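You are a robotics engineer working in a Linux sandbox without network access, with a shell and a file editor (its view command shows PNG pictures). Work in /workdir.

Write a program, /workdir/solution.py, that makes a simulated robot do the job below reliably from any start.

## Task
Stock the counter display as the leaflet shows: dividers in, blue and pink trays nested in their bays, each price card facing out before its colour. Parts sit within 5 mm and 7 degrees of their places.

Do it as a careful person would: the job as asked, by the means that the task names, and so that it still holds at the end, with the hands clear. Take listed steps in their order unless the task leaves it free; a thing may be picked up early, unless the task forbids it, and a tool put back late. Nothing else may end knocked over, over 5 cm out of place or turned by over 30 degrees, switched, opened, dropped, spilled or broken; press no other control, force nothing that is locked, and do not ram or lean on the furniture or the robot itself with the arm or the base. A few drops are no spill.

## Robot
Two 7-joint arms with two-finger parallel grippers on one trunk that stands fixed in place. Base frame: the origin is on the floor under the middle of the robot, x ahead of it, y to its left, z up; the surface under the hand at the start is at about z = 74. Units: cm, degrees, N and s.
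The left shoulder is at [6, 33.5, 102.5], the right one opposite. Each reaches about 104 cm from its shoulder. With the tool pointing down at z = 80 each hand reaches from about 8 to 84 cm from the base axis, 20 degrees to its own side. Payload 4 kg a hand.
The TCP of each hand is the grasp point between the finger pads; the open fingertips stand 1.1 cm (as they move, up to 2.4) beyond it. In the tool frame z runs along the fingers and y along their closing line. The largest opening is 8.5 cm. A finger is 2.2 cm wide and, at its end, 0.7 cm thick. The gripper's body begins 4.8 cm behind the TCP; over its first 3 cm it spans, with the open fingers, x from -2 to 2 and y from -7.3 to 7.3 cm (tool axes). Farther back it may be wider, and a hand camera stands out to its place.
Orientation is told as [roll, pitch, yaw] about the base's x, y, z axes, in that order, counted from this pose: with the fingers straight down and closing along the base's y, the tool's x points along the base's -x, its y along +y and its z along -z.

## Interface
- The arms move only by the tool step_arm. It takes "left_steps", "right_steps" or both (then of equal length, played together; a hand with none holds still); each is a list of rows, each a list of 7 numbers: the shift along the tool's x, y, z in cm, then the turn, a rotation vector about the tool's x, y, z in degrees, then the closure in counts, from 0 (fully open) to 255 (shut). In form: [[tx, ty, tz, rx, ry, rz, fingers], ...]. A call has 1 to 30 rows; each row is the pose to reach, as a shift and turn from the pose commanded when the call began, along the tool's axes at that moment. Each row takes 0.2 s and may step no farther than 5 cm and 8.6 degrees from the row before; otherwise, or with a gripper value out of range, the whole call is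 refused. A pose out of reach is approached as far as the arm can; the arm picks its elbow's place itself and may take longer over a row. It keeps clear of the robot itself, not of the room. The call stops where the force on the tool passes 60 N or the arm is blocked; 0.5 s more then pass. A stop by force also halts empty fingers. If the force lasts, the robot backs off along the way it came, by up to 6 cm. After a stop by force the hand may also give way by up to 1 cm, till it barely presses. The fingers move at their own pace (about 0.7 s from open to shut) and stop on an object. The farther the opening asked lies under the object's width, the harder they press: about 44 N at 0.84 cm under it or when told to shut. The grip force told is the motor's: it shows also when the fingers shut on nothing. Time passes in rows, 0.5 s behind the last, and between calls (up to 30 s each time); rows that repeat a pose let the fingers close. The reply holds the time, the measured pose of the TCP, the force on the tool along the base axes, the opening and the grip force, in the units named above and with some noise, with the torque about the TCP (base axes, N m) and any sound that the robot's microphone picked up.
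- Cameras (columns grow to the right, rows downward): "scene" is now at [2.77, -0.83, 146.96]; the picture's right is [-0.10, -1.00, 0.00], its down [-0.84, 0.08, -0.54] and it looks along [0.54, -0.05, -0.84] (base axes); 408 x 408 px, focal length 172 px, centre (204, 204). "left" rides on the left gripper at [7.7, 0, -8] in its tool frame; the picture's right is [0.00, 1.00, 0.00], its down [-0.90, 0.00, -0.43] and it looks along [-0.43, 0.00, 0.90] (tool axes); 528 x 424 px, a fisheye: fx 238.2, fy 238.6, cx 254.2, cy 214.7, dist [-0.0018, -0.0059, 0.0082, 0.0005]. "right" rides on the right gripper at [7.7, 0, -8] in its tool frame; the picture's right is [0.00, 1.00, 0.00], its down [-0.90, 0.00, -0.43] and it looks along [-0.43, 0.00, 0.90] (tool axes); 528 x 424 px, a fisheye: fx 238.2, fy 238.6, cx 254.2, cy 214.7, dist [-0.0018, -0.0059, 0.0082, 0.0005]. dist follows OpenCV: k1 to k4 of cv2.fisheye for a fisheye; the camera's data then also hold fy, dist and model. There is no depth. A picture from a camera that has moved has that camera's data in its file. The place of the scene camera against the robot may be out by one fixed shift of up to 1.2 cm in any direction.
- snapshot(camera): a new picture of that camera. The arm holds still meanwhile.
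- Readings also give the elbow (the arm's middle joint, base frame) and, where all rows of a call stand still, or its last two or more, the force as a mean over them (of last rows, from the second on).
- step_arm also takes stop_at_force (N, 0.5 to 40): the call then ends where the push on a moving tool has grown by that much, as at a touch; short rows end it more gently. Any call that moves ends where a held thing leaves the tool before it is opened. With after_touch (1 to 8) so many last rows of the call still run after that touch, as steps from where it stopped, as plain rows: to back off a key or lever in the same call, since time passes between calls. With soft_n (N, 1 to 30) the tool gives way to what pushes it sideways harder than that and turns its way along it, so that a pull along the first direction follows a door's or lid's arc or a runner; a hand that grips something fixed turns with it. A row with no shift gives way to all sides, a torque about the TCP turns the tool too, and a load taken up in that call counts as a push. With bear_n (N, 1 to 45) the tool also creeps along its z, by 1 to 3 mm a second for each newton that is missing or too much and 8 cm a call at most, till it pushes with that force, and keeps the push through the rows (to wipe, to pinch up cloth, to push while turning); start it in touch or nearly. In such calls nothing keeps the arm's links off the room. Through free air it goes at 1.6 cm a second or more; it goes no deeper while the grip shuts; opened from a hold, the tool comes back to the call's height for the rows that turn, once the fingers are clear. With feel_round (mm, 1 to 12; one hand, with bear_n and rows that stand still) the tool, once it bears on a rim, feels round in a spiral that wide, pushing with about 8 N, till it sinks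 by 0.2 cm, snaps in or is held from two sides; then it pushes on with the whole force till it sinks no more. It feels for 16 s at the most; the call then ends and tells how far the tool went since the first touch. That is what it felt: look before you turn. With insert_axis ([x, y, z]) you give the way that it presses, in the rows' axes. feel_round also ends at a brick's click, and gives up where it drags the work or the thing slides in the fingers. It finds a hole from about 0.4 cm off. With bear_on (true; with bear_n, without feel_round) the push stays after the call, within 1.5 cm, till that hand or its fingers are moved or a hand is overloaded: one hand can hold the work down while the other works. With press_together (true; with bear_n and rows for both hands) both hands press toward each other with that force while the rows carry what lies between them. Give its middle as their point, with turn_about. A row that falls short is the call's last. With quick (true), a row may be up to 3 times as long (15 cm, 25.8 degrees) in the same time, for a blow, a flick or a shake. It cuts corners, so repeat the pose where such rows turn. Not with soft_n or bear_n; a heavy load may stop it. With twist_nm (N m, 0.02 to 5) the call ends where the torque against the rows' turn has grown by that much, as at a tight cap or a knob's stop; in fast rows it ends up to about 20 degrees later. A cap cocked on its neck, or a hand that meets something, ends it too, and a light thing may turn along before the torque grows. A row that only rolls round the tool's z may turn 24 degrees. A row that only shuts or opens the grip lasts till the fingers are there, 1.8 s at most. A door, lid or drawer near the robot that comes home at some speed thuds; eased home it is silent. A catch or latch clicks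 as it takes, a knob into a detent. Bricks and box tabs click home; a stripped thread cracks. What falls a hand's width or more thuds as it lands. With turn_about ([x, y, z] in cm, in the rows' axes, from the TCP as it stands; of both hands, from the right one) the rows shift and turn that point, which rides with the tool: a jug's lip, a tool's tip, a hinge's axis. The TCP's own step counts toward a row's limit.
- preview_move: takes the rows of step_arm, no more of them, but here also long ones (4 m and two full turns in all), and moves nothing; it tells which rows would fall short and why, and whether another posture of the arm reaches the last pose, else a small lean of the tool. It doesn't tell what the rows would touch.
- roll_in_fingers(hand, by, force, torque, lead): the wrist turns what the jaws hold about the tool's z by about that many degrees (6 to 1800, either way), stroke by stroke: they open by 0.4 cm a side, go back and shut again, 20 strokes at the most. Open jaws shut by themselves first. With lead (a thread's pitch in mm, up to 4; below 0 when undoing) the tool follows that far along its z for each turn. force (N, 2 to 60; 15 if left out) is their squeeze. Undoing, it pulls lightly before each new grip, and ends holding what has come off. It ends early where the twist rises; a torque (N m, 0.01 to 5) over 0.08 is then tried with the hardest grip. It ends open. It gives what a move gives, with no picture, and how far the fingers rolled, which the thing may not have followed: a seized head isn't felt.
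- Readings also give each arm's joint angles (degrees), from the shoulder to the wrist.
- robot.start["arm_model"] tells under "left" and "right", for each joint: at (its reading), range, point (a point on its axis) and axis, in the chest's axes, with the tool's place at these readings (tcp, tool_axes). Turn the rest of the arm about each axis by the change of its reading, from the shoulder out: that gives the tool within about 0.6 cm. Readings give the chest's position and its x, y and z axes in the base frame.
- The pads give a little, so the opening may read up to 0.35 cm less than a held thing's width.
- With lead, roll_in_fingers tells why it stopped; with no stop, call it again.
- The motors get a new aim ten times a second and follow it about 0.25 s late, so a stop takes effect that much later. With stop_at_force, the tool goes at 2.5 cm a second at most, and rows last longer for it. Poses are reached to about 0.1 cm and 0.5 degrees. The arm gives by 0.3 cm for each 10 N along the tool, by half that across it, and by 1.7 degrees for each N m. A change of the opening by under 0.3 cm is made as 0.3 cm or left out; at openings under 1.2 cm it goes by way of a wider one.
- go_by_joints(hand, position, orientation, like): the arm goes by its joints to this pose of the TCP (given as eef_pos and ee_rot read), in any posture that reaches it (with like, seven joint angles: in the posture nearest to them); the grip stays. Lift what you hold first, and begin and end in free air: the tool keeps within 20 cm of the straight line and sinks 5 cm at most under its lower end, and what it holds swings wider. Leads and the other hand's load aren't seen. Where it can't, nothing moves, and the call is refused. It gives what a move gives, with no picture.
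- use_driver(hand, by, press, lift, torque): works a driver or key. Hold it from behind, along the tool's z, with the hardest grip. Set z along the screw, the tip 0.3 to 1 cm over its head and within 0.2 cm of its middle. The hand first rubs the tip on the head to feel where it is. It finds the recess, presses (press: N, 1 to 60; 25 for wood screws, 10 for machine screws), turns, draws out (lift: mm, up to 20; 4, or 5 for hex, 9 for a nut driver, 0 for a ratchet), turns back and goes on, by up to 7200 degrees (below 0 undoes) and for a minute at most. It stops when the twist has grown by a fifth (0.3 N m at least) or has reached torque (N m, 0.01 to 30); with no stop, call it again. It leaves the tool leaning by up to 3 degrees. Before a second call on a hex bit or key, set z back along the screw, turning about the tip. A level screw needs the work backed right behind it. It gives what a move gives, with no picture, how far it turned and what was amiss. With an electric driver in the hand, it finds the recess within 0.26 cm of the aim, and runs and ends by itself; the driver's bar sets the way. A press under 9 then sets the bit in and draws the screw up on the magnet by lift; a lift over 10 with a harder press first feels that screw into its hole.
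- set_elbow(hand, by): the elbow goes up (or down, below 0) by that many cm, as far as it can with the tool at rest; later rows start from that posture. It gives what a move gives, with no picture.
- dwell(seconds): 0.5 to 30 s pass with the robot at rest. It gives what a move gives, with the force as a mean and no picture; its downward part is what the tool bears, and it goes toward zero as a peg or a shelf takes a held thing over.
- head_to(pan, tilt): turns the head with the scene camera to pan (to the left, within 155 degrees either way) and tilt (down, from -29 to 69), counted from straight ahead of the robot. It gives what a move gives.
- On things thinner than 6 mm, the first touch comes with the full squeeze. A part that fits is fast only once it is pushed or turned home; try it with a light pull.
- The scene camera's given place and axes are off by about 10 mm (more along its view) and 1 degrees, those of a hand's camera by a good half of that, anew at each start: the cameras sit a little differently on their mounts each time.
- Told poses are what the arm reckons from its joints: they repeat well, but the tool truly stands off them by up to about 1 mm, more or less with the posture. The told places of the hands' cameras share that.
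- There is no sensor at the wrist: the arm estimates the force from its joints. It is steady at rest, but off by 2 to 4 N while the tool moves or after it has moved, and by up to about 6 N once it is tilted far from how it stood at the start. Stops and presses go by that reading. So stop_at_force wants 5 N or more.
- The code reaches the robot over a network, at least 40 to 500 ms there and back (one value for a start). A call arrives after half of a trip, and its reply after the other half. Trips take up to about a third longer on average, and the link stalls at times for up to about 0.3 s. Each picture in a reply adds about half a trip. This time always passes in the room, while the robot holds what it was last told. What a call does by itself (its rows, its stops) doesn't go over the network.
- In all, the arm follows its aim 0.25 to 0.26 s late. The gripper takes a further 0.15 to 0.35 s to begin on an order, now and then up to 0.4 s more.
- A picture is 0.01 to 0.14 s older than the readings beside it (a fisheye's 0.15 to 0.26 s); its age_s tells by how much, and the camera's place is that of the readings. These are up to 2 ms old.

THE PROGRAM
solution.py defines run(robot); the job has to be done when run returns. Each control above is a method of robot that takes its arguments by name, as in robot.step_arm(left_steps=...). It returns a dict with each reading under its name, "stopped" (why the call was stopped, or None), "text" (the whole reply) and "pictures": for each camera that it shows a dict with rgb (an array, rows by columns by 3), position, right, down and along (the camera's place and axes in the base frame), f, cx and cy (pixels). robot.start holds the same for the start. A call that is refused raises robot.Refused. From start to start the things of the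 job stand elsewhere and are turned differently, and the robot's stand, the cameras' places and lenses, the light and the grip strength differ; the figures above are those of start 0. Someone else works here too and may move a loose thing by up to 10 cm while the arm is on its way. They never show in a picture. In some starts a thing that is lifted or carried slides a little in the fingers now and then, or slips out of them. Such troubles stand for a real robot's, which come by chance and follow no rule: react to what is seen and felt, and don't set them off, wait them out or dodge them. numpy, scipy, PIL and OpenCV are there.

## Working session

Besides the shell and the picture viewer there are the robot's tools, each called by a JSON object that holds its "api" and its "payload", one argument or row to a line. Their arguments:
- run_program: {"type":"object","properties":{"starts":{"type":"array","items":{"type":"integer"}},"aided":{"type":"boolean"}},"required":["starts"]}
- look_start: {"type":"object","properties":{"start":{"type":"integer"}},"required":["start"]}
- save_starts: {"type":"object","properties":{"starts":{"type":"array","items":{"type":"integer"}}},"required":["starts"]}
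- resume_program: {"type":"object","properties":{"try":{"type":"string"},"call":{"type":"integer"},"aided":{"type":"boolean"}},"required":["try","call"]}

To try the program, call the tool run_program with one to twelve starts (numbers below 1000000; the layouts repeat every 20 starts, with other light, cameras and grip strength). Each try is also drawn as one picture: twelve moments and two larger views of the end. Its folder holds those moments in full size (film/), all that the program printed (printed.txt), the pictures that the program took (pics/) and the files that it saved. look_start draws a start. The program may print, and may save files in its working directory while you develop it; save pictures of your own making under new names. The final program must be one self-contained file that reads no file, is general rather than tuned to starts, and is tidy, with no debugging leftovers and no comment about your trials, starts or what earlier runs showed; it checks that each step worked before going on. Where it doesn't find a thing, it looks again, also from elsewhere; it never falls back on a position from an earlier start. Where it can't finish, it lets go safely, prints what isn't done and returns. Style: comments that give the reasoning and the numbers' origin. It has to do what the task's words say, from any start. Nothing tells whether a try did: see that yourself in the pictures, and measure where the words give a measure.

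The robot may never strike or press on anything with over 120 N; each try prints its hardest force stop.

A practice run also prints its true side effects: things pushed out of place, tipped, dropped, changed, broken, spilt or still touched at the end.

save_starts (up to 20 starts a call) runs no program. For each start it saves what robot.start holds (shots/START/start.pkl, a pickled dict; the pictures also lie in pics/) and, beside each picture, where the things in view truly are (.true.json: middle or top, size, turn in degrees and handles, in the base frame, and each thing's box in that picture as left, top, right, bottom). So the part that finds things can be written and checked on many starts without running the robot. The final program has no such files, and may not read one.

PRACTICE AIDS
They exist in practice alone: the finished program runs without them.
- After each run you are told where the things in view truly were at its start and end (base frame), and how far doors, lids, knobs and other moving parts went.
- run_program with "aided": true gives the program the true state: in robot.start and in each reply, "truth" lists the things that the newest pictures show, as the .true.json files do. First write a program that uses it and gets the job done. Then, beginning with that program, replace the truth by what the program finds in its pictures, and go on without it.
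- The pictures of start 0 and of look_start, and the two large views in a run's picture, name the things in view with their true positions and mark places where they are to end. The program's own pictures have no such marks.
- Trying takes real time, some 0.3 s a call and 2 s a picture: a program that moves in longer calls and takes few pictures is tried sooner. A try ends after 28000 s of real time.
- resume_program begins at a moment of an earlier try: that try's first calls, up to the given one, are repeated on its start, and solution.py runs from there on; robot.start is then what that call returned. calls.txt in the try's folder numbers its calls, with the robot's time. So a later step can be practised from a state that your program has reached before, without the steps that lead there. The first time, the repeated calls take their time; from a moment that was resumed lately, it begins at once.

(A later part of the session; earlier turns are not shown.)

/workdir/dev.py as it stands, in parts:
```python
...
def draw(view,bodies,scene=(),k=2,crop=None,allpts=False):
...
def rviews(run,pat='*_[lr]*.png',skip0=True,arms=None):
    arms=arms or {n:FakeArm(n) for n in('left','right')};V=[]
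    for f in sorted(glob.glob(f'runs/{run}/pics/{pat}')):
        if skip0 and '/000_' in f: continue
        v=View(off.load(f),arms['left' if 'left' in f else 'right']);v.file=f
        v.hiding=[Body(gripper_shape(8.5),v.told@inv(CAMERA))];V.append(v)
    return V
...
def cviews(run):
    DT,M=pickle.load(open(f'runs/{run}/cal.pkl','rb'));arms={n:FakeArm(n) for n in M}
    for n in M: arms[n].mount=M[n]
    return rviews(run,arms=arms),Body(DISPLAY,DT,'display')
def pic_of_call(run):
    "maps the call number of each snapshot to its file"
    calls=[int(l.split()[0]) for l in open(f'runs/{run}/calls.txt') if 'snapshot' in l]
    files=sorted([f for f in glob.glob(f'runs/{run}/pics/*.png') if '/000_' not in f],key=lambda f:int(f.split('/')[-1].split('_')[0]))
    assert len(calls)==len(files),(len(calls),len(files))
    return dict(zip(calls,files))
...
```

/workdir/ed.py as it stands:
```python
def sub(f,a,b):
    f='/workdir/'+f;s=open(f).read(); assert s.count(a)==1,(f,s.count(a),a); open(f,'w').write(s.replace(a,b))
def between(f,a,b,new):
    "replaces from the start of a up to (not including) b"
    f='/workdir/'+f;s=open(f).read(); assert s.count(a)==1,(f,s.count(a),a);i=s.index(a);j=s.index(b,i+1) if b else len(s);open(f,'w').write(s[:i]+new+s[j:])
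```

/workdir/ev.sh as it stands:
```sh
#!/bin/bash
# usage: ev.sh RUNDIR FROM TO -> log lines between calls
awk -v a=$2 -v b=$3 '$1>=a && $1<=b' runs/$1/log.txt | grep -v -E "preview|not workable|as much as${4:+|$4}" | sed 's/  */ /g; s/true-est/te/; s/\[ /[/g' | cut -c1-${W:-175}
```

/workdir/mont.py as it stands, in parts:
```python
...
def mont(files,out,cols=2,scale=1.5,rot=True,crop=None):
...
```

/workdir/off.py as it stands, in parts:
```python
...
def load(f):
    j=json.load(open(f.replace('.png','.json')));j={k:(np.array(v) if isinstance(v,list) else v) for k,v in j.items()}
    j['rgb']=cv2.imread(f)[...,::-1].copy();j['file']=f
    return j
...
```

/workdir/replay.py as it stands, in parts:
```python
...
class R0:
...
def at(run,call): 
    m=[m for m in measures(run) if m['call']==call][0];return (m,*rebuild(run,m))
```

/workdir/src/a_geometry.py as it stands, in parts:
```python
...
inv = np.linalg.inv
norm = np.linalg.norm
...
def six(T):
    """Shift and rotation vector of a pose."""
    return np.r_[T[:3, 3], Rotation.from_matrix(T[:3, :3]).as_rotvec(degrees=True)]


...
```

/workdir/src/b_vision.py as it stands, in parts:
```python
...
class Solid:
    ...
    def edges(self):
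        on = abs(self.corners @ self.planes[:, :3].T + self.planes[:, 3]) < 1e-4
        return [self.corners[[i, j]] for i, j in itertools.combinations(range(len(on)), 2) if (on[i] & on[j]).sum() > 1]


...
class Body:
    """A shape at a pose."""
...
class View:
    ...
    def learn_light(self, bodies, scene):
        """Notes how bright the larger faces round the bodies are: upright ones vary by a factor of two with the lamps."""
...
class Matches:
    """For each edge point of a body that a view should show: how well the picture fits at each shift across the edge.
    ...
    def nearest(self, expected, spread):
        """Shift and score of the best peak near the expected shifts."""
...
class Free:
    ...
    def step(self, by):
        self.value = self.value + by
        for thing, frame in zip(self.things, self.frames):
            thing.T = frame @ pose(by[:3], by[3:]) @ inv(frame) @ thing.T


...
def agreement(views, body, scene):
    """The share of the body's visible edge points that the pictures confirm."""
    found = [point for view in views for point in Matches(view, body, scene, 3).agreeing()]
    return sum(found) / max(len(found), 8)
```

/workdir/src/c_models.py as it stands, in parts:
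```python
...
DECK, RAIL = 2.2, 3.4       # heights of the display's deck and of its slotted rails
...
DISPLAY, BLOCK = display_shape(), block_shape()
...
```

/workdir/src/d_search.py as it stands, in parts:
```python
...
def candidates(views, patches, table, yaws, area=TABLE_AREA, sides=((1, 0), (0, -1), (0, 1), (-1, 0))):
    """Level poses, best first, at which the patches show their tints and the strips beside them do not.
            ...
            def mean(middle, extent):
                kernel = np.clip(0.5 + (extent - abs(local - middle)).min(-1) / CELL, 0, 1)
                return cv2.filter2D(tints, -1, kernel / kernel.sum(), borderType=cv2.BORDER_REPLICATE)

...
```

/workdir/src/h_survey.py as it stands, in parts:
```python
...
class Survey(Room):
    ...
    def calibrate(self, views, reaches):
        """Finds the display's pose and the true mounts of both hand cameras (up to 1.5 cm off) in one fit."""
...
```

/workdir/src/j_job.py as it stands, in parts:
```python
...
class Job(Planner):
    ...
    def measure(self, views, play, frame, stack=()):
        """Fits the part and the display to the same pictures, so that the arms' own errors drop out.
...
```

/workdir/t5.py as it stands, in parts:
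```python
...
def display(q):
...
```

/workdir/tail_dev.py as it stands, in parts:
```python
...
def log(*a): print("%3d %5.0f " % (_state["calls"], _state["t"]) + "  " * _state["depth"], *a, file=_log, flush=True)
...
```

```bash
cd /workdir; cat runs/017_start118/log.txt | cut -c1-250; echo; ./ev.sh 017_start100 60 400 "refit" | head -90
```

```text
  0     0  overview ((30, 16, 90), (55, 42, 35), (62, 30, 160), (32, 45, 180))
 27    46  calibrate True display[ 64.13 -11.2   73.99  -0.     0.     0.53] [array([-0.67, -0.3 ,  0.24, -1.18,  0.78, -0.74]), array([-1.02, -0.06, -0.75,  0.24,  1.23,  0.03])]
 65   115  calibrate False display[ 64.07 -11.3   74.    -0.     0.     0.53] [array([-0.55, -0.97, -0.23, -2.23,  0.47, -0.59]), array([-0.67, -0.05, -0.57,  0.19,  0.83, -0.12])]
 65   115  cpu 5.446053527999999

 63 98 calibrate True display[62.91 -7.03 74. 0. -0. -0.12] [array([0.1 , -0.22, -0.01, 0.11, -0.07, 0.4 ]), array([-0.14, 0.47, 0.36, 0.55, -0.26, 0.43])]
153 287 faces_out True
153 287 faces_out True
153 287 overview ((45, 10, 200), (68, 18, 120), (45, 55, 90), (28, 32, 40))
217 407 overview ((30, 16, 90), (55, 42, 35), (62, 30, 160), (32, 45, 180))
285 531 choose (divider[39.88 -13.12 74.05 -0.04 -0.06 89.96], right, 0, place[0. -12.8 2.2], 5.39)
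292 545 shift True off [-0. -0.01 0.01 -0. -0. 0. ] z 7.01 open 0.28 j [40. 26. 13. 113. -8. 41. -112.]
298 560 shift True off [-0.04 -0.02 0.03 0. 0.2 -0.08] z 7.03 open 0.28 j [9. 44. -8. 78. 7. 58. -19.]
300 560 held: [0.05 0.03 0.13 -0. -0.04 0.02] D [0.02 0.02 0.03 -0.01] share 0.80/0.64 fits 1 
301 562 shift True off [0.04 -0.02 -0.06 0.01 0.16 -0.09] z 4.18 open 0.28 j [9. 49. -8. 74. 7. 58. -18.]
303 562 held: [0.26 0.02 0.11 -0.01 0.15 0.01] D [0.04 -0.05 0.03 -0.02] share 0.78/0.59 fits 1 
303 562 short 0.0
304 564 shift True off [0.02 -0.05 -0.04 0.02 -0.28 -0.08] z 3.81 open 0.28 j [9. 49. -8. 73. 7. 58. -18.]
305 567 shift False off [-0.03 0.03 0.62 0.02 -0.28 -0.08] z 2.72 open 0.28 j [8. 50. -9. 73. 8. 57. -19.]
306 568 shift True off [0.06 -0.05 0.03 0.02 0.32 0.22] z 4.99 open 0.28 j [8. 48. -10. 73. 8. 59. -19.]
307 570 shift True off [0.06 -0.07 -0. 0.02 0.32 0.32] z 7.06 open 0.28 j [8. 44. -10. 78. 8. 58. -20.]
309 570 held: [0.45 0.01 -0.15 -0. -2.64 0. ] D [0.01 0.02 -0.02 0.02] share 0.84/0.64 fits 1 
310 573 shift True off [0.01 -0.03 -0.02 -0.07 0.08 0.2 ] z 4.21 open 0.28 j [8. 47. -9. 79. 9. 53. -20.]
312 573 held: [-0.02 0. 0.25 0. 0.15 -0. ] D [-0.04 0. 0.01 -0.02] share 0.87/0.59 fits 1 
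312 573 short 0.0
313 575 shift True off [0.03 -0.01 -0.01 -0.07 0.23 0.23] z 3.84 open 0.28 j [8. 47. -9. 78. 9. 53. -20.]
314 578 shift False off [-0.14 -0.01 0.42 -0.07 -0.27 0.12] z 2.51 open 0.28 j [8. 49. -9. 78. 9. 52. -20.]
318 582 seated: [-0.01 -0.09 0.32 -0.26 -3.82 -0. ] D [0.01 0.04 -0.05 0.03] share 0.88/0.66 fits 1 est [-0.01 -12.75 2.57]
318 582 filled [0.38 3.83]
323 592 choose (divider[44.47 -5.44 74.01 0.02 0.03 90.82], right, 0, place[0. 0. 2.2], 5.87)
330 604 shift True off [-0.02 0.05 0. 0. -0.1 0. ] z 7.00 open 0.28 j [44. 35. 13. 98. -10. 49. -116.]
336 618 shift True off [-0.01 0.01 0.04 0.02 0.1 -0.17] z 7.04 open 0.28 j [22. 50. -8. 66. 7. 65. -30.]
338 618 held: [0.76 0.02 0.23 -0. -0.06 0.01] D [-0.02 -0.07 0.03 -0.01] share 0.90/0.62 fits 1 
339 620 shift True off [-0.02 0.03 0.02 0.03 0.05 -0.18] z 4.25 open 0.28 j [21. 53. -7. 64. 7. 63. -29.]
341 620 held: [-0.09 0.02 0.11 -0. 0.14 0.01] D [-0.02 0.05 -0.03 0.02] share 0.95/0.60 fits 1 
341 620 short 0.0
342 622 shift True off [0.01 -0.04 -0.04 0.03 0.19 0.29] z 3.77 open 0.28 j [21. 54. -8. 63. 7. 64. -29.]
343 625 shift False off [-0.06 -0.01 0.75 0.03 -0.11 0.19] z 2.80 open 0.28 j [21. 55. -7. 63. 7. 63. -28.]
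344 626 shift True off [0.01 -0.04 0.04 0.03 -0.01 -0.21] z 4.95 open 0.28 j [21. 53. -7. 62. 6. 65. -29.]
345 628 shift True off [0.07 0.06 0. 0.03 -0.11 -0.21] z 7.00 open 0.28 j [22. 49. -8. 67. 6. 64. -30.]
347 628 held: [0.18 0.03 -0.04 -0. -1.33 0.02] D [0.07 -0.03 0.05 -0.05] share 0.84/0.66 fits 1 
348 631 shift True off [0.04 0.01 0.01 0.23 0.26 0.12] z 4.26 open 0.28 j [22. 52. -7. 66. 7. 61. -30.]
350 631 held: [-0.08 0.01 0.03 -0. 0.03 0.01] D [-0.04 0.01 -0.02 0.07] share 0.96/0.62 fits 1 
350 631 short 0.0
351 633 shift True off [-0.02 0.01 0.01 0.24 0.3 0.04] z 3.84 open 0.28 j [22. 53. -7. 65. 7. 61. -29.]
352 635 shift False off [-0.05 -0.02 0.82 -0.06 -0.3 0.05] z 2.90 open 0.28 j [22. 54. -7. 65. 7. 61. -29.]
353 637 shift True off [0.03 -0.02 -0. -0.06 0.3 0.05] z 4.93 open 0.28 j [22. 52. -7. 65. 7. 62. -29.]
354 639 shift True off [0.1 0.02 0.06 -0.06 0.2 0.05] z 7.09 open 0.28 j [22. 48. -7. 70. 7. 62. -30.]
356 639 held: [0.12 -0.01 0.06 0. -0.56 -0.01] D [0.02 0. 0.01 -0.06] share 0.90/0.61 fits 1 
357 642 shift True off [0.07 0.01 0.01 0.04 0.14 0.12] z 4.24 open 0.28 j [22. 52. -6. 66. 7. 60. -30.]
359 642 held: [-0.09 -0.01 -0.09 0. 0.04 -0.01] D [-0.02 0.02 -0.02 0.05] share 0.94/0.63 fits 1 
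359 642 short 0.0
360 644 shift True off [-0.02 -0. 0.01 0.04 0.18 0.08] z 3.83 open 0.28 j [22. 52. -6. 66. 7. 60. -29.]
361 646 shift False off [-0.04 -0.04 0.73 0.04 0.18 0.08] z 2.80 open 0.28 j [22. 53. -6. 66. 7. 59. -29.]
362 648 shift True off [0.01 -0.01 -0.06 -0.06 -0.22 0.08] z 4.85 open 0.28 j [22. 52. -7. 65. 6. 62. -29.]
363 649 shift True off [0.07 -0.01 -0.05 -0.06 -0.22 0.08] z 6.96 open 0.28 j [23. 48. -7. 70. 6. 62. -30.]
365 649 held: [0.12 0.02 -0.14 0. -2.75 0.01] D [-0. -0.02 0.01 -0.05] share 0.85/0.65 fits 1 
366 652 shift True off [-0.03 0.03 -0. 0.04 0.13 -0.38] z 4.22 open 0.28 j [23. 50. -5. 70. 8. 56. -31.]
368 652 held: [-0.11 0.01 0.08 0. 0.15 0.01] D [0. 0. -0.03 0.07] share 0.96/0.61 fits 1 
368 652 short 0.0
369 654 shift True off [-0.03 0.05 -0.01 0.05 0.18 -0.46] z 3.78 open 0.28 j [23. 51. -5. 69. 8. 56. -31.]
370 656 shift False off [0.02 0.07 0.95 0.05 -0.52 -0.16] z 2.99 open 0.28 j [23. 52. -6. 69. 7. 56. -30.]
371 658 shift True off [0. -0.01 0.02 0.05 0.08 -0.06] z 4.91 open 0.28 j [23. 50. -6. 69. 7. 58. -30.]
372 660 shift True off [-0.03 -0.07 -0.05 -0.15 0.38 0.26] z 6.94 open 0.28 j [24. 46. -6. 74. 7. 56. -31.]
374 660 held: [0.1 -0. 0.01 -0. -0.28 -0. ] D [0.01 0. 0.01 -0.01] share 0.86/0.64 fits 1 
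375 662 shift True off [-0.01 -0.02 -0.02 -0.05 0.5 0.26] z 4.18 open 0.28 j [23. 50. -5. 71. 8. 55. -30.]
377 662 held: [-0.05 -0.01 0.02 -0. -0.12 -0. ] D [0.03 0.05 -0.02 0.02] share 0.96/0.63 fits 1 
377 662 short 0.0
378 664 shift True off [-0.06 -0.04 0.07 -0.04 0.38 0.14] z 3.85 open 0.28 j [23. 50. -5. 71. 8. 55. -30.]
379 666 shift False off [-0.03 -0.02 1.06 -0.14 -0.02 0.15] z 3.09 open 0.28 j [23. 51. -5. 70. 7. 54. -30.]
380 668 shift True off [0.03 -0.01 0.01 -0.14 0.08 -0.35] z 4.89 open 0.28 j [23. 50. -5. 70. 7. 56. -30.]
381 670 shift True off [0.06 0. 0.04 -0.14 0.08 -0.35] z 7.02 open 0.28 j [24. 46. -5. 74. 7. 56. -32.]
383 670 held: [0.08 -0.01 -0.01 -0. -0.29 -0.01] D [-0.02 -0.04 0.03 -0.04] share 0.81/0.65 fits 1 
384 673 shift True off [0.03 0. 0.01 -0.04 0.18 -0.2 ] z 4.21 open 0.28 j [24. 50. -5. 71. 7. 55. -31.]
386 673 held: [-0.11 -0.01 -0.02 0. 0.2 -0.01] D [0.02 0.02 -0.03 0.05] share 0.97/0.66 fits 1 
386 673 short 0.0
387 675 shift True off [-0.02 -0.02 -0.06 0.26 -0.01 0.12] z 3.72 open 0.28 j [24. 51. -5. 69. 7. 56. -30.]
388 677 shift False off [-0.06 -0.03 1.1 0.26 0.09 0.02] z 3.12 open 0.28 j [24. 52. -5. 70. 7. 55. -31.]
389 678 shift True off [0.05 0.04 -0.02 -0.34 0.09 0.08] z 4.85 open 0.28 j [23. 50. -5. 70. 7. 56. -30.]
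389 678 carry_out RAISED Trouble('the divider does not go into its place')
389 678 free_hand
390 680 shift True off [-0.01 0.04 0.01 -0. -0. -0. ] z 7.01 open 0.28 j [23. 48. -5. 68. 7. 59. -30.]
393 688 free_hand RAISED NoWay('no clear way for the right hand')
393 688 cpu 44.857175177
```

View /workdir/runs/017_start100/film.png

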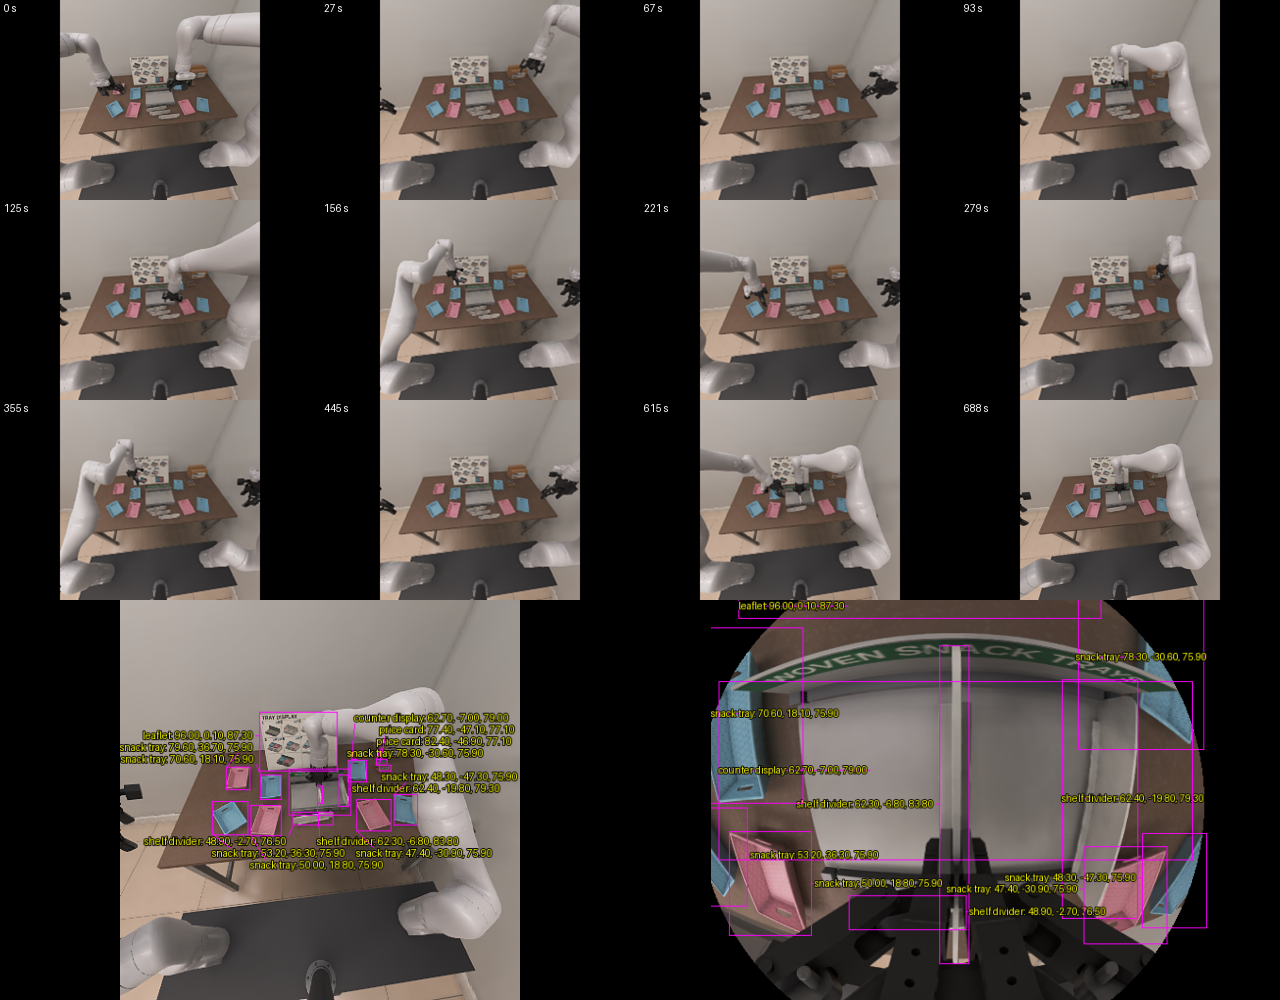

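```bash
cd /workdir; cat > t34.py <<'E'
from replay import *
m,job,V,st=at('017_start100',350)
print(six(job.display.T),six(job.part.T),[six(v.arm.mount) for v in V])
ims=[draw(v,[job.part,job.display],job.bodies,k=2) for v in V]
mont(ims,'v/a.png',cols=2,scale=0.95,rot=True)
E
python3 t34.py; for r in runs/017*; do grep calibrate $r/log.txt | cut -c1-190; done
```

```text
[62.975 -7.05  74.048  0.032  0.008 -0.162] [ 62.689  -7.058  78.254  -0.399   0.317 179.954] [array([-0.144,  0.474,  0.356,  0.547, -0.258,  0.425]), array([ 0.097, -0.217, -0.013,  0.11 , -0.074,  0.404])]
 25    37  calibrate True display[62.88 -6.89 74.01  0.   -0.    0.05] [array([ 0.52, -0.06,  0.42,  0.25, -0.48,  0.18]), array([-0.11,  0.5 ,  0.29,  0.6 , -0.25,  0.25])]
 63    98  calibrate True display[62.91 -7.03 74.    0.   -0.   -0.12] [array([ 0.1 , -0.22, -0.01,  0.11, -0.07,  0.4 ]), array([-0.14,  0.47,  0.36,  0.55, -0.26,  0.43])]
 25    36  calibrate True display[48.04 -1.88 74.02  0.    0.    0.04] [array([0.03, 0.74, 1.15, 0.36, 0.24, 0.05]), array([0.3 , 0.21, 0.26, 0.51, 0.32, 0.18])]
 66   102  calibrate True display[47.98 -1.91 73.94  0.02 -0.    0.01] [array([ 0.16,  0.41,  1.1 , -0.13,  0.14,  0.02]), array([ 0.29, -0.  ,  0.26,  0.25,  0.32,  0.18])]
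 26    44  calibrate True display[ 53.02 -11.99  74.     0.     0.    -0.2 ] [array([ 0.15,  0.02, -0.55,  0.14,  0.35, -0.31]), array([ 0.53,  0.42,  0.72, -0.05, -0.29,  0.53])]
 65   116  calibrate True display[ 53.   -12.01  73.98   0.    -0.    -0.13] [array([ 0.16, -0.35, -0.81, -0.46,  0.29, -0.3 ]), array([ 0.46,  0.33,  0.65, -0.23, -0.19,  0.5 ])]
 25    45  calibrate True display[ 57.98 -11.86  73.98   0.    -0.     0.01] [array([ 0.26,  0.43, -0.15,  0.57, -0.37, -0.12]), array([ 0.19,  0.13, -0.49, -0.62, -0.22, -0.16])]
 63   120  calibrate True display[ 58.04 -11.97  74.02   0.    -0.    -0.05] [array([ 0.01, -0.03,  0.08,  0.3 , -0.04,  0.25]), array([ 0.11,  0.13, -0.51, -0.76, -0.08, -0.06])]
 25    41  calibrate True display[ 58.   -11.95  73.96   0.    -0.    -0.22] [array([ 0.45,  0.33, -0.88,  0.36, -0.93,  0.25]), array([-0.16, -0.19, -0.72, -0.53,  0.02, -0.75])]
 63   109  calibrate True display[ 57.98 -11.93  73.96   0.01  -0.     0.  ] [array([ 0.5 ,  0.31, -1.59,  0.36, -0.17, -0.01]), array([-0.33, -0.11, -0.67, -0.42,  0.27, -0.9 ])]
 25    41  calibrate True display[52.95 -6.94 74.01  0.    0.   -0.07] [array([ 0.25, -0.27, -0.84,  0.43, -0.1 , -0.1 ]), array([ 0.15, -0.22,  0.95,  0.41,  0.14, -0.23])]
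 65   111  calibrate True display[52.98 -6.93 73.93  0.01 -0.   -0.11] [array([ 0.09, -0.63, -0.94, -0.07, -0.01, -0.09]), array([ 0.09, -0.37,  0.9 ,  0.15,  0.21, -0.25])]
 25    42  calibrate False display[ 57.18 -12.25  73.97  -0.    -0.    -0.23] [array([ 0.55,  0.08, -0.66,  0.09, -0.81,  0.36]), array([ 0.22, -0.23, -0.46, -0.2 ,  0.17,  0.02])]
 49    80  calibrate True display[ 57.54 -12.18  73.98   0.    -0.    -0.55] [array([ 0.03,  0.04, -0.18,  0.4 , -0.36,  0.53]), array([ 0.92, -0.12, -0.44,  0.19, -0.77,  0.07])]
 90   162  calibrate True display[ 57.96 -11.96  74.02   0.    -0.01  -0.06] [array([-0.07, -0.12, -0.24,  0.35, -0.14,  0.04]), array([-0.04, -0.41, -0.68,  0.25,  0.28,  0.13])]
 27    46  calibrate True display[ 64.13 -11.2   73.99  -0.     0.     0.53] [array([-0.67, -0.3 ,  0.24, -1.18,  0.78, -0.74]), array([-1.02, -0.06, -0.75,  0.24,  1.23,  0.03])]
 65   115  calibrate False display[ 64.07 -11.3   74.    -0.     0.     0.53] [array([-0.55, -0.97, -0.23, -2.23,  0.47, -0.59]), array([-0.67, -0.05, -0.57,  0.19,  0.83, -0.12])]
```

View /workdir/v/a.png

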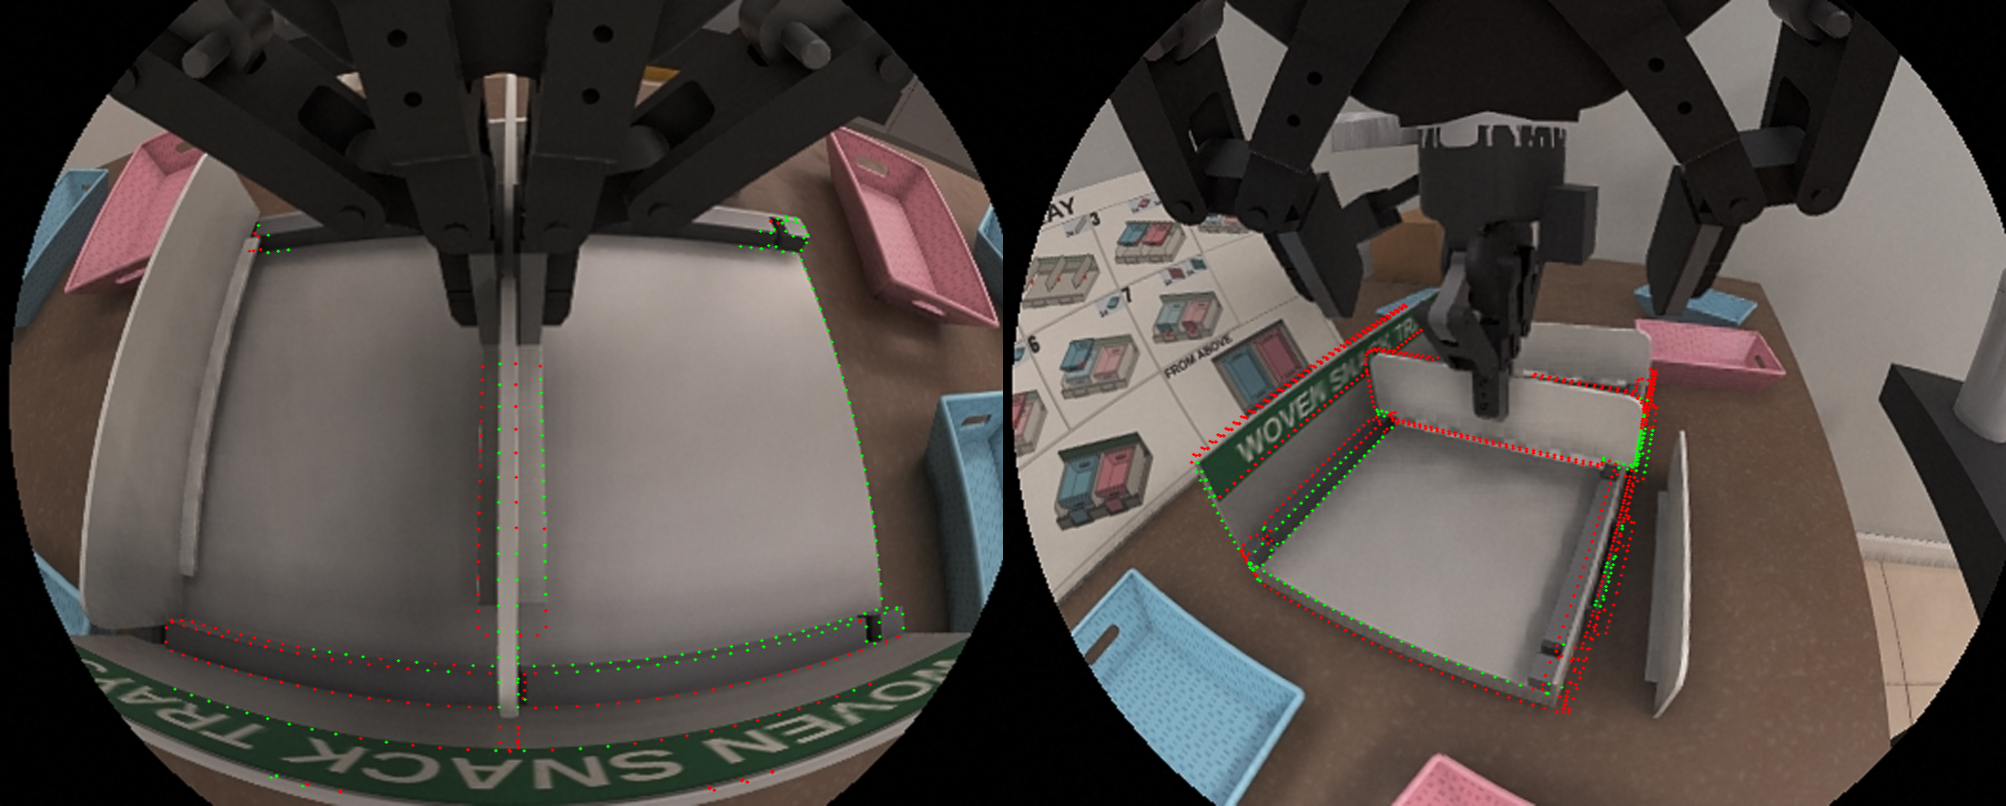

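```bash
cd /workdir; cat > t34.py <<'E'
from replay import *
m,job,V,st=at('017_start100',350)
job.measure(V,m['play'],m['frame'],st)
print(six(job.display.T),six(job.part.T),[six(inv(v.told@v.arm.mount)@v.T) for v in V])
ims=[draw(V[0],[job.part,job.display],job.bodies,k=3,crop=((66,-7,78),480)),draw(V[1],[job.part,job.display],job.bodies,k=4,crop=((63,-5,78),480))]
mont(ims,'v/a.png',cols=2,scale=1,rot=True)
S={}
for n in range(20):
    for t in json.load(open(f'shots/{n}/pics/000_scene.true.json'))['things']:
        S.setdefault(t['name'].rstrip('0123456789 '),set()).add(str(t.get('size')))
for k,v in S.items(): print(k,v)
E
python3 t34.py
```

```text
[62.935 -7.04  74.024  0.036  0.01  -0.097] [ 62.609  -7.068  78.223  -0.453   0.323 179.945] [array([-0., -0.,  0., -0., -0., -0.]), array([ 0.047,  0.152, -0.321, -0.107,  0.032,  0.044])]
shelf divider {'[18.9, 1.8, 5.0]'}
snack tray {'[10.6, 15.6, 3.7]'}
price card {'[5.7, 0.2, 4.6]'}
counter display {'[29.0, 20.3, 10.0]'}
ticket block {'[7.5, 7.7, 2.0]'}
leaflet {'[42.0, 19.3, 26.5]'}
```

View /workdir/v/a.png

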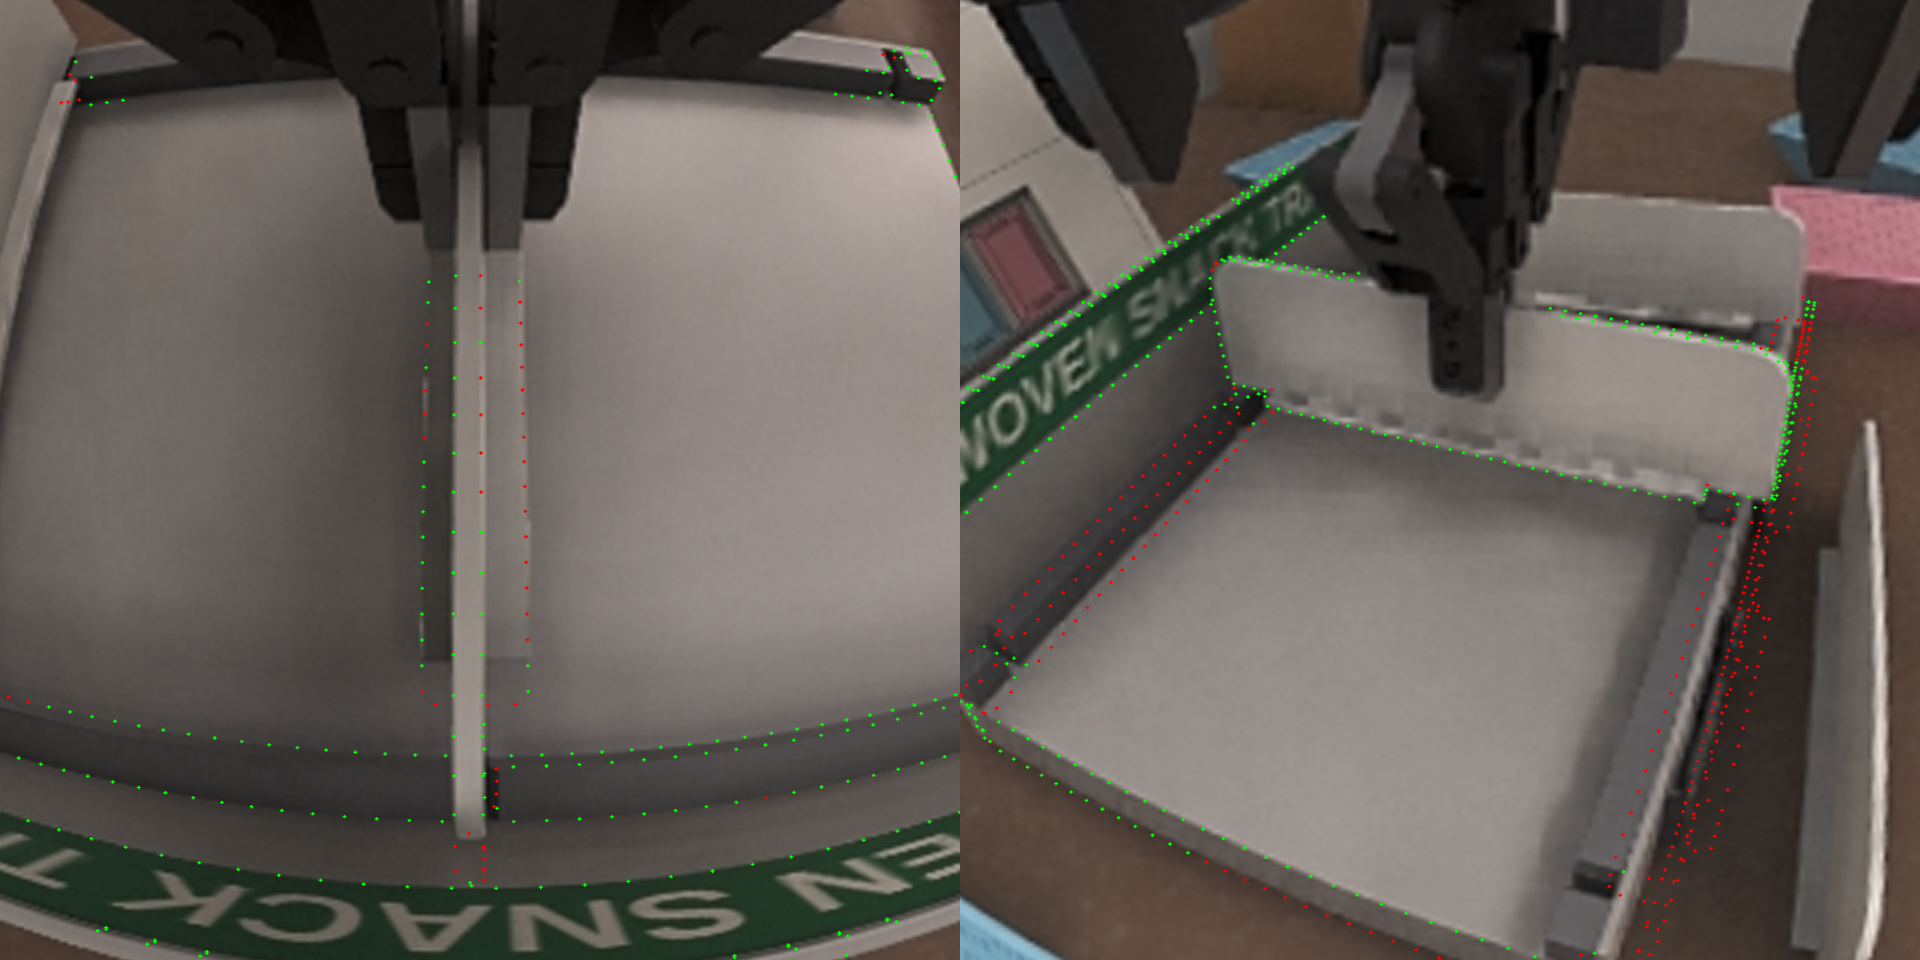

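```bash
cd /workdir; cat > t35.py <<'E'
from replay import *
import sys
for run in sorted(glob.glob('runs/01[5-7]*')):
    run=run[5:]
    V,D=cviews(run)
    last=[int(l.split()[0]) for l in open(f'runs/{run}/log.txt') if 'calibrate' in l][-1]
    n=len([c for c in pic_of_call(run) if c<=last]);V=V[:n]
    for v in V: v.learn_light([D],[D])
    print(run,n,' '.join('%s%02d'%(v.arm.name[0],100*agreement([v],D,[])) for v in V))
E
python3 t35.py
```

```text
015_start10 18 l75 l85 l96 l78 r81 r83 r95 r68 l91 l82 l90 l93 l82 r90 r94 r90 r96 r87
015_start4 18 l79 l85 l94 l80 r82 r87 r96 r70 l91 l89 l91 l94 l76 r90 r94 r93 r94 r86
016_start27 18 l83 l00 l78 l73 r91 r93 r78 r83 l92 l94 l92 l94 l86 r89 r94 r95 r95 r86
016_start28 18 l83 l81 l86 l69 r85 r85 r82 r63 l90 l91 l88 l94 l85 r87 r92 r92 r94 r86
016_start29 18 l72 l83 l97 l70 r75 r89 r96 r74 l90 l89 l94 l94 l86 r72 r92 r93 r93 r84
016_start31 18 l76 l58 l85 l81 r69 r84 r83 r87 l91 l94 l93 l95 l83 r86 r92 r87 r95 r86
016_start32 18 l73 l45 l87 l38 r85 r90 r96 r72 l87 l91 l91 l91 l81 r86 r94 r93 r90 r86
016_start33 18 l76 l80 l86 l80 r81 r81 r97 r78 l91 l87 l87 l93 l85 r88 r93 r90 r94 r87
017_start100 18 l53 l22 l77 l05 r83 r94 r97 r70 l32 l18 l21 l10 l34 r88 r94 r94 r94 r89
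017_start108 18 l80 l84 l85 l70 r88 r81 r82 r67 l88 l92 l94 l94 l82 r88 r94 r93 r94 r87
017_start111 18 l71 l51 l85 l75 r76 r88 r83 r86 l88 l87 l92 l92 l85 r89 r93 r88 r94 r85
017_start112 18 l26 l13 l86 l60 r82 r91 r93 r77 l36 l29 l52 l48 l27 r86 r94 r93 r95 r87
017_start114 18 l75 l43 l94 l53 r84 r92 r93 r83 l91 l92 l94 l95 l84 r89 r93 r91 r94 r85
017_start115 18 l85 l74 l89 l77 r84 r89 r85 r79 l91 l88 l91 l92 l83 r91 r94 r88 r95 r86
017_start116 26 l76 l69 l90 l63 r77 r91 r96 r79 l83 l95 l00 l78 r84 r95 r47 r86 l89 l82 l92 l82 l82 r89 r94 r93 r94 r86
017_start118 18 l32 l22 l70 l00 r15 r41 r66 r71 l12 l23 l39 l18 l17 r10 r19 r55 r08 r18
```

```bash
cd /workdir; python3 - <<'E'
from ed import *
between('src/b_vision.py','SPREAD = 2 * qmc','def agreement','''SPREAD = 2 * qmc.Halton(6, scramble=False).random(25)[1:] - 1       # evenly spread guesses for six unknowns
RANDOM = np.random.default_rng(0)


def evolve(merit, crowd, rounds):
    """Differential evolution: improves a crowd of guesses (rows of numbers) and returns it, the best first."""
    merits, count = merit(crowd), len(crowd)
    for _ in range(rounds):
        leaders = crowd[RANDOM.choice(np.argsort(-merits)[:count // 5], count)]
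        first, second = crowd[RANDOM.integers(count, size=(2, count))]
        trials = crowd + RANDOM.uniform(0.2, 0.9, (count, 1)) * (leaders - crowd + first - second)
        gains = merit(trials) - merits
        crowd, merits = np.where(gains[:, None] > 0, trials, crowd), merits + gains.clip(0)
    return crowd[np.argsort(-merits)]


def best_overall(matches, J, sigma, so_far):
    """The change of the unknowns that suits the most edge points, sought over their whole range.

    Going only to the nearest edges would catch on the wrong one of several parallel edges.
    """
    change, shifts, thin = np.zeros(len(sigma)), matches[0].shifts, 1 + len(J) // 1500
    scores, J = np.vstack([m.score for m in matches])[::thin].clip(0) ** 3, J[::thin]
    loose = norm(J * sigma, axis=0) > 0.5 * np.sqrt(len(J))         # the others move the edges by under half a pixel
    if not loose.any():
        return change
    crowd, slopes = 1.3 * RANDOM.normal(size=(25 * loose.sum(), loose.sum())), (J * sigma)[:, loose].T
    for blur in (2.5, 1.5, 0.8):
        profiles = np.pad(gaussian_filter1d(scores, blur, axis=1) * np.hypot(blur, 1), ((0, 0), (1, 1)))

        def merit(guesses):
            at = np.clip(guesses @ slopes - shifts[0] + 1.5, 0, len(shifts) + 1).astype(int)
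            return profiles[np.arange(len(J)), at].mean(1) - 0.003 * ((guesses + (so_far / sigma)[loose]) ** 2).sum(1)

        crowd = evolve(merit, crowd, 20)
    change[loose] = crowd[0] * sigma[loose]
    return change


def fit(views, bodies, scene, unknowns, reaches=(10, 4, 3)):
    """Moves the unknowns till the bodies' edges lie on those in the pictures; each round searches `reach` px."""
    sigma = np.concatenate([free.sigma for free in unknowns])
    scene = [*bodies, *(body for body in scene if body not in bodies)]
    for reach in reaches if views else ():
        for view in views:
            view.learn_light(bodies[:1], scene)
        matches = [Matches(view, body, scene, reach) for view in views for body in bodies]
        slopes = [np.hstack([free.slopes(m) for free in unknowns]) for m in matches]
        J, so_far = np.vstack(slopes), np.concatenate([free.value for free in unknowns])
        change = best_overall(matches, J, sigma, so_far) if reach > 5 else np.zeros(len(sigma))
        for spread in np.geomspace(min(reach, 4), min(reach, 4) / 4, 6):
            shift, score = np.hstack([m.nearest(s @ change, spread) for m, s in zip(matches, slopes)])
            weight = 2.0 * score ** 4 / (1 + (2 * (shift - J @ change) / spread) ** 2) ** 2 / max(1.0, spread) ** 2
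            normal = J.T @ (weight[:, None] * J) + np.diag(sigma ** -2)
            change = np.linalg.solve(normal, J.T @ (weight * shift) - so_far / sigma ** 2)
        for free, by in zip(unknowns, change.reshape(-1, 6)):
            free.step(by)


''')
E
cat > t36.py <<'E'
from replay import *
import sys
def cal(run,pert=None,R1=(20,8,3),R2=(20,8,3)):
    job=Job(R0);arms={a.name:a for a in job.arms}
    last=[int(l.split()[0]) for l in open(f'runs/{run}/log.txt') if 'calibrate' in l][-1]
    n=len([c for c in pic_of_call(run) if c<=last]);V=rviews(run,arms=arms)[:n]
    if pert:
        for v in V: v.told=v.told@pert[v.arm.name];v.T=v.told
    O=V[:8];t=time.time()
    _,T=candidates(O, [("grey", DECK, 9.8, 14.5)], job.table, range(-88, 89, 4))[0]
    job.display=Body(DISPLAY,T,'display');job.calibrate(O,R1);a=six(job.display.T)[[0,1,5]];s1=[agreement([v for v in O if v.arm is x],job.display,[]) for x in job.arms]
    V=O+V[-10:]
    for v in V: v.T=v.told@v.arm.mount
    job.calibrate(V,R2)
    print(run,six(T)[[0,1,5]].round(1),a.round(2),np.round(s1,2),six(job.display.T)[[0,1,2,5]].round(2),' '.join('%s%02d'%(v.arm.name[0],100*agreement([v],job.display,[])) for v in V[8:]),'%.0fs'%(time.time()-t),flush=True)
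    return job,V
if __name__=='__main__':
  for run in sys.argv[1:]:
    job,V=cal(run);print('     ',[six(a.mount).round(2) for a in job.arms])
E
python3 t36.py 017_start100 017_start112 017_start118 017_start116 017_start114
```

```text
017_start100 [63.2 -6.8  0. ] [62.9  -6.93 -0.01] [0.49 0.9 ] [62.92 -7.01 73.96 -0.05] l90 l92 l93 l94 l86 r89 r95 r94 r94 r89 4s
      [array([-0.54,  0.01, -1.04, -0.09, -0.08,  0.26]), array([-0.15,  0.46,  0.38,  0.55, -0.23,  0.37])]
017_start112 [ 58.  -11.6   0. ] [ 57.93 -11.83   0.02] [0.59 0.83] [ 58.03 -11.95  73.93  -0.09] l88 l90 l91 l94 l84 r86 r94 r93 r95 r86 4s
      [array([ 0.28, -0.43,  0.75,  0.25,  0.26,  0.43]), array([ 0.12,  0.08, -0.43, -0.72, -0.11, -0.02])]
017_start118 [ 64.  -11.6   0. ] [ 62.91 -12.05  -0.06] [0.78 0.89] [ 62.95 -12.03  73.89  -0.15] l91 l82 l92 l94 l80 r88 r94 r92 r95 r84 4s
      [array([ 0.04,  0.98, -0.08, -0.14, -0.16,  0.17]), array([ 0.18,  0.51,  0.12, -0.62, -0.04,  0.04])]
017_start116 [ 56.8 -12.4   0. ] [ 57.43 -12.27  -0.47] [0.76 0.55] [ 57.96 -11.96  74.02  -0.1 ] l90 l84 l89 l81 l66 r87 r94 r94 r68 r85 4s
      [array([-0.13, -0.12, -0.21,  0.39, -0.11,  0.08]), array([-0.04, -0.42, -0.69,  0.24,  0.25,  0.18])]
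017_start114 [ 58. -12.   0.] [ 58.01 -11.95  -0.19] [0.64 0.78] [ 57.98 -11.93  73.96  -0.  ] l91 l91 l95 l94 l84 r90 r94 r92 r94 r84 4s
      [array([ 0.51,  0.32, -1.59,  0.36, -0.18, -0.01]), array([-0.33, -0.11, -0.67, -0.42,  0.27, -0.89])]
```

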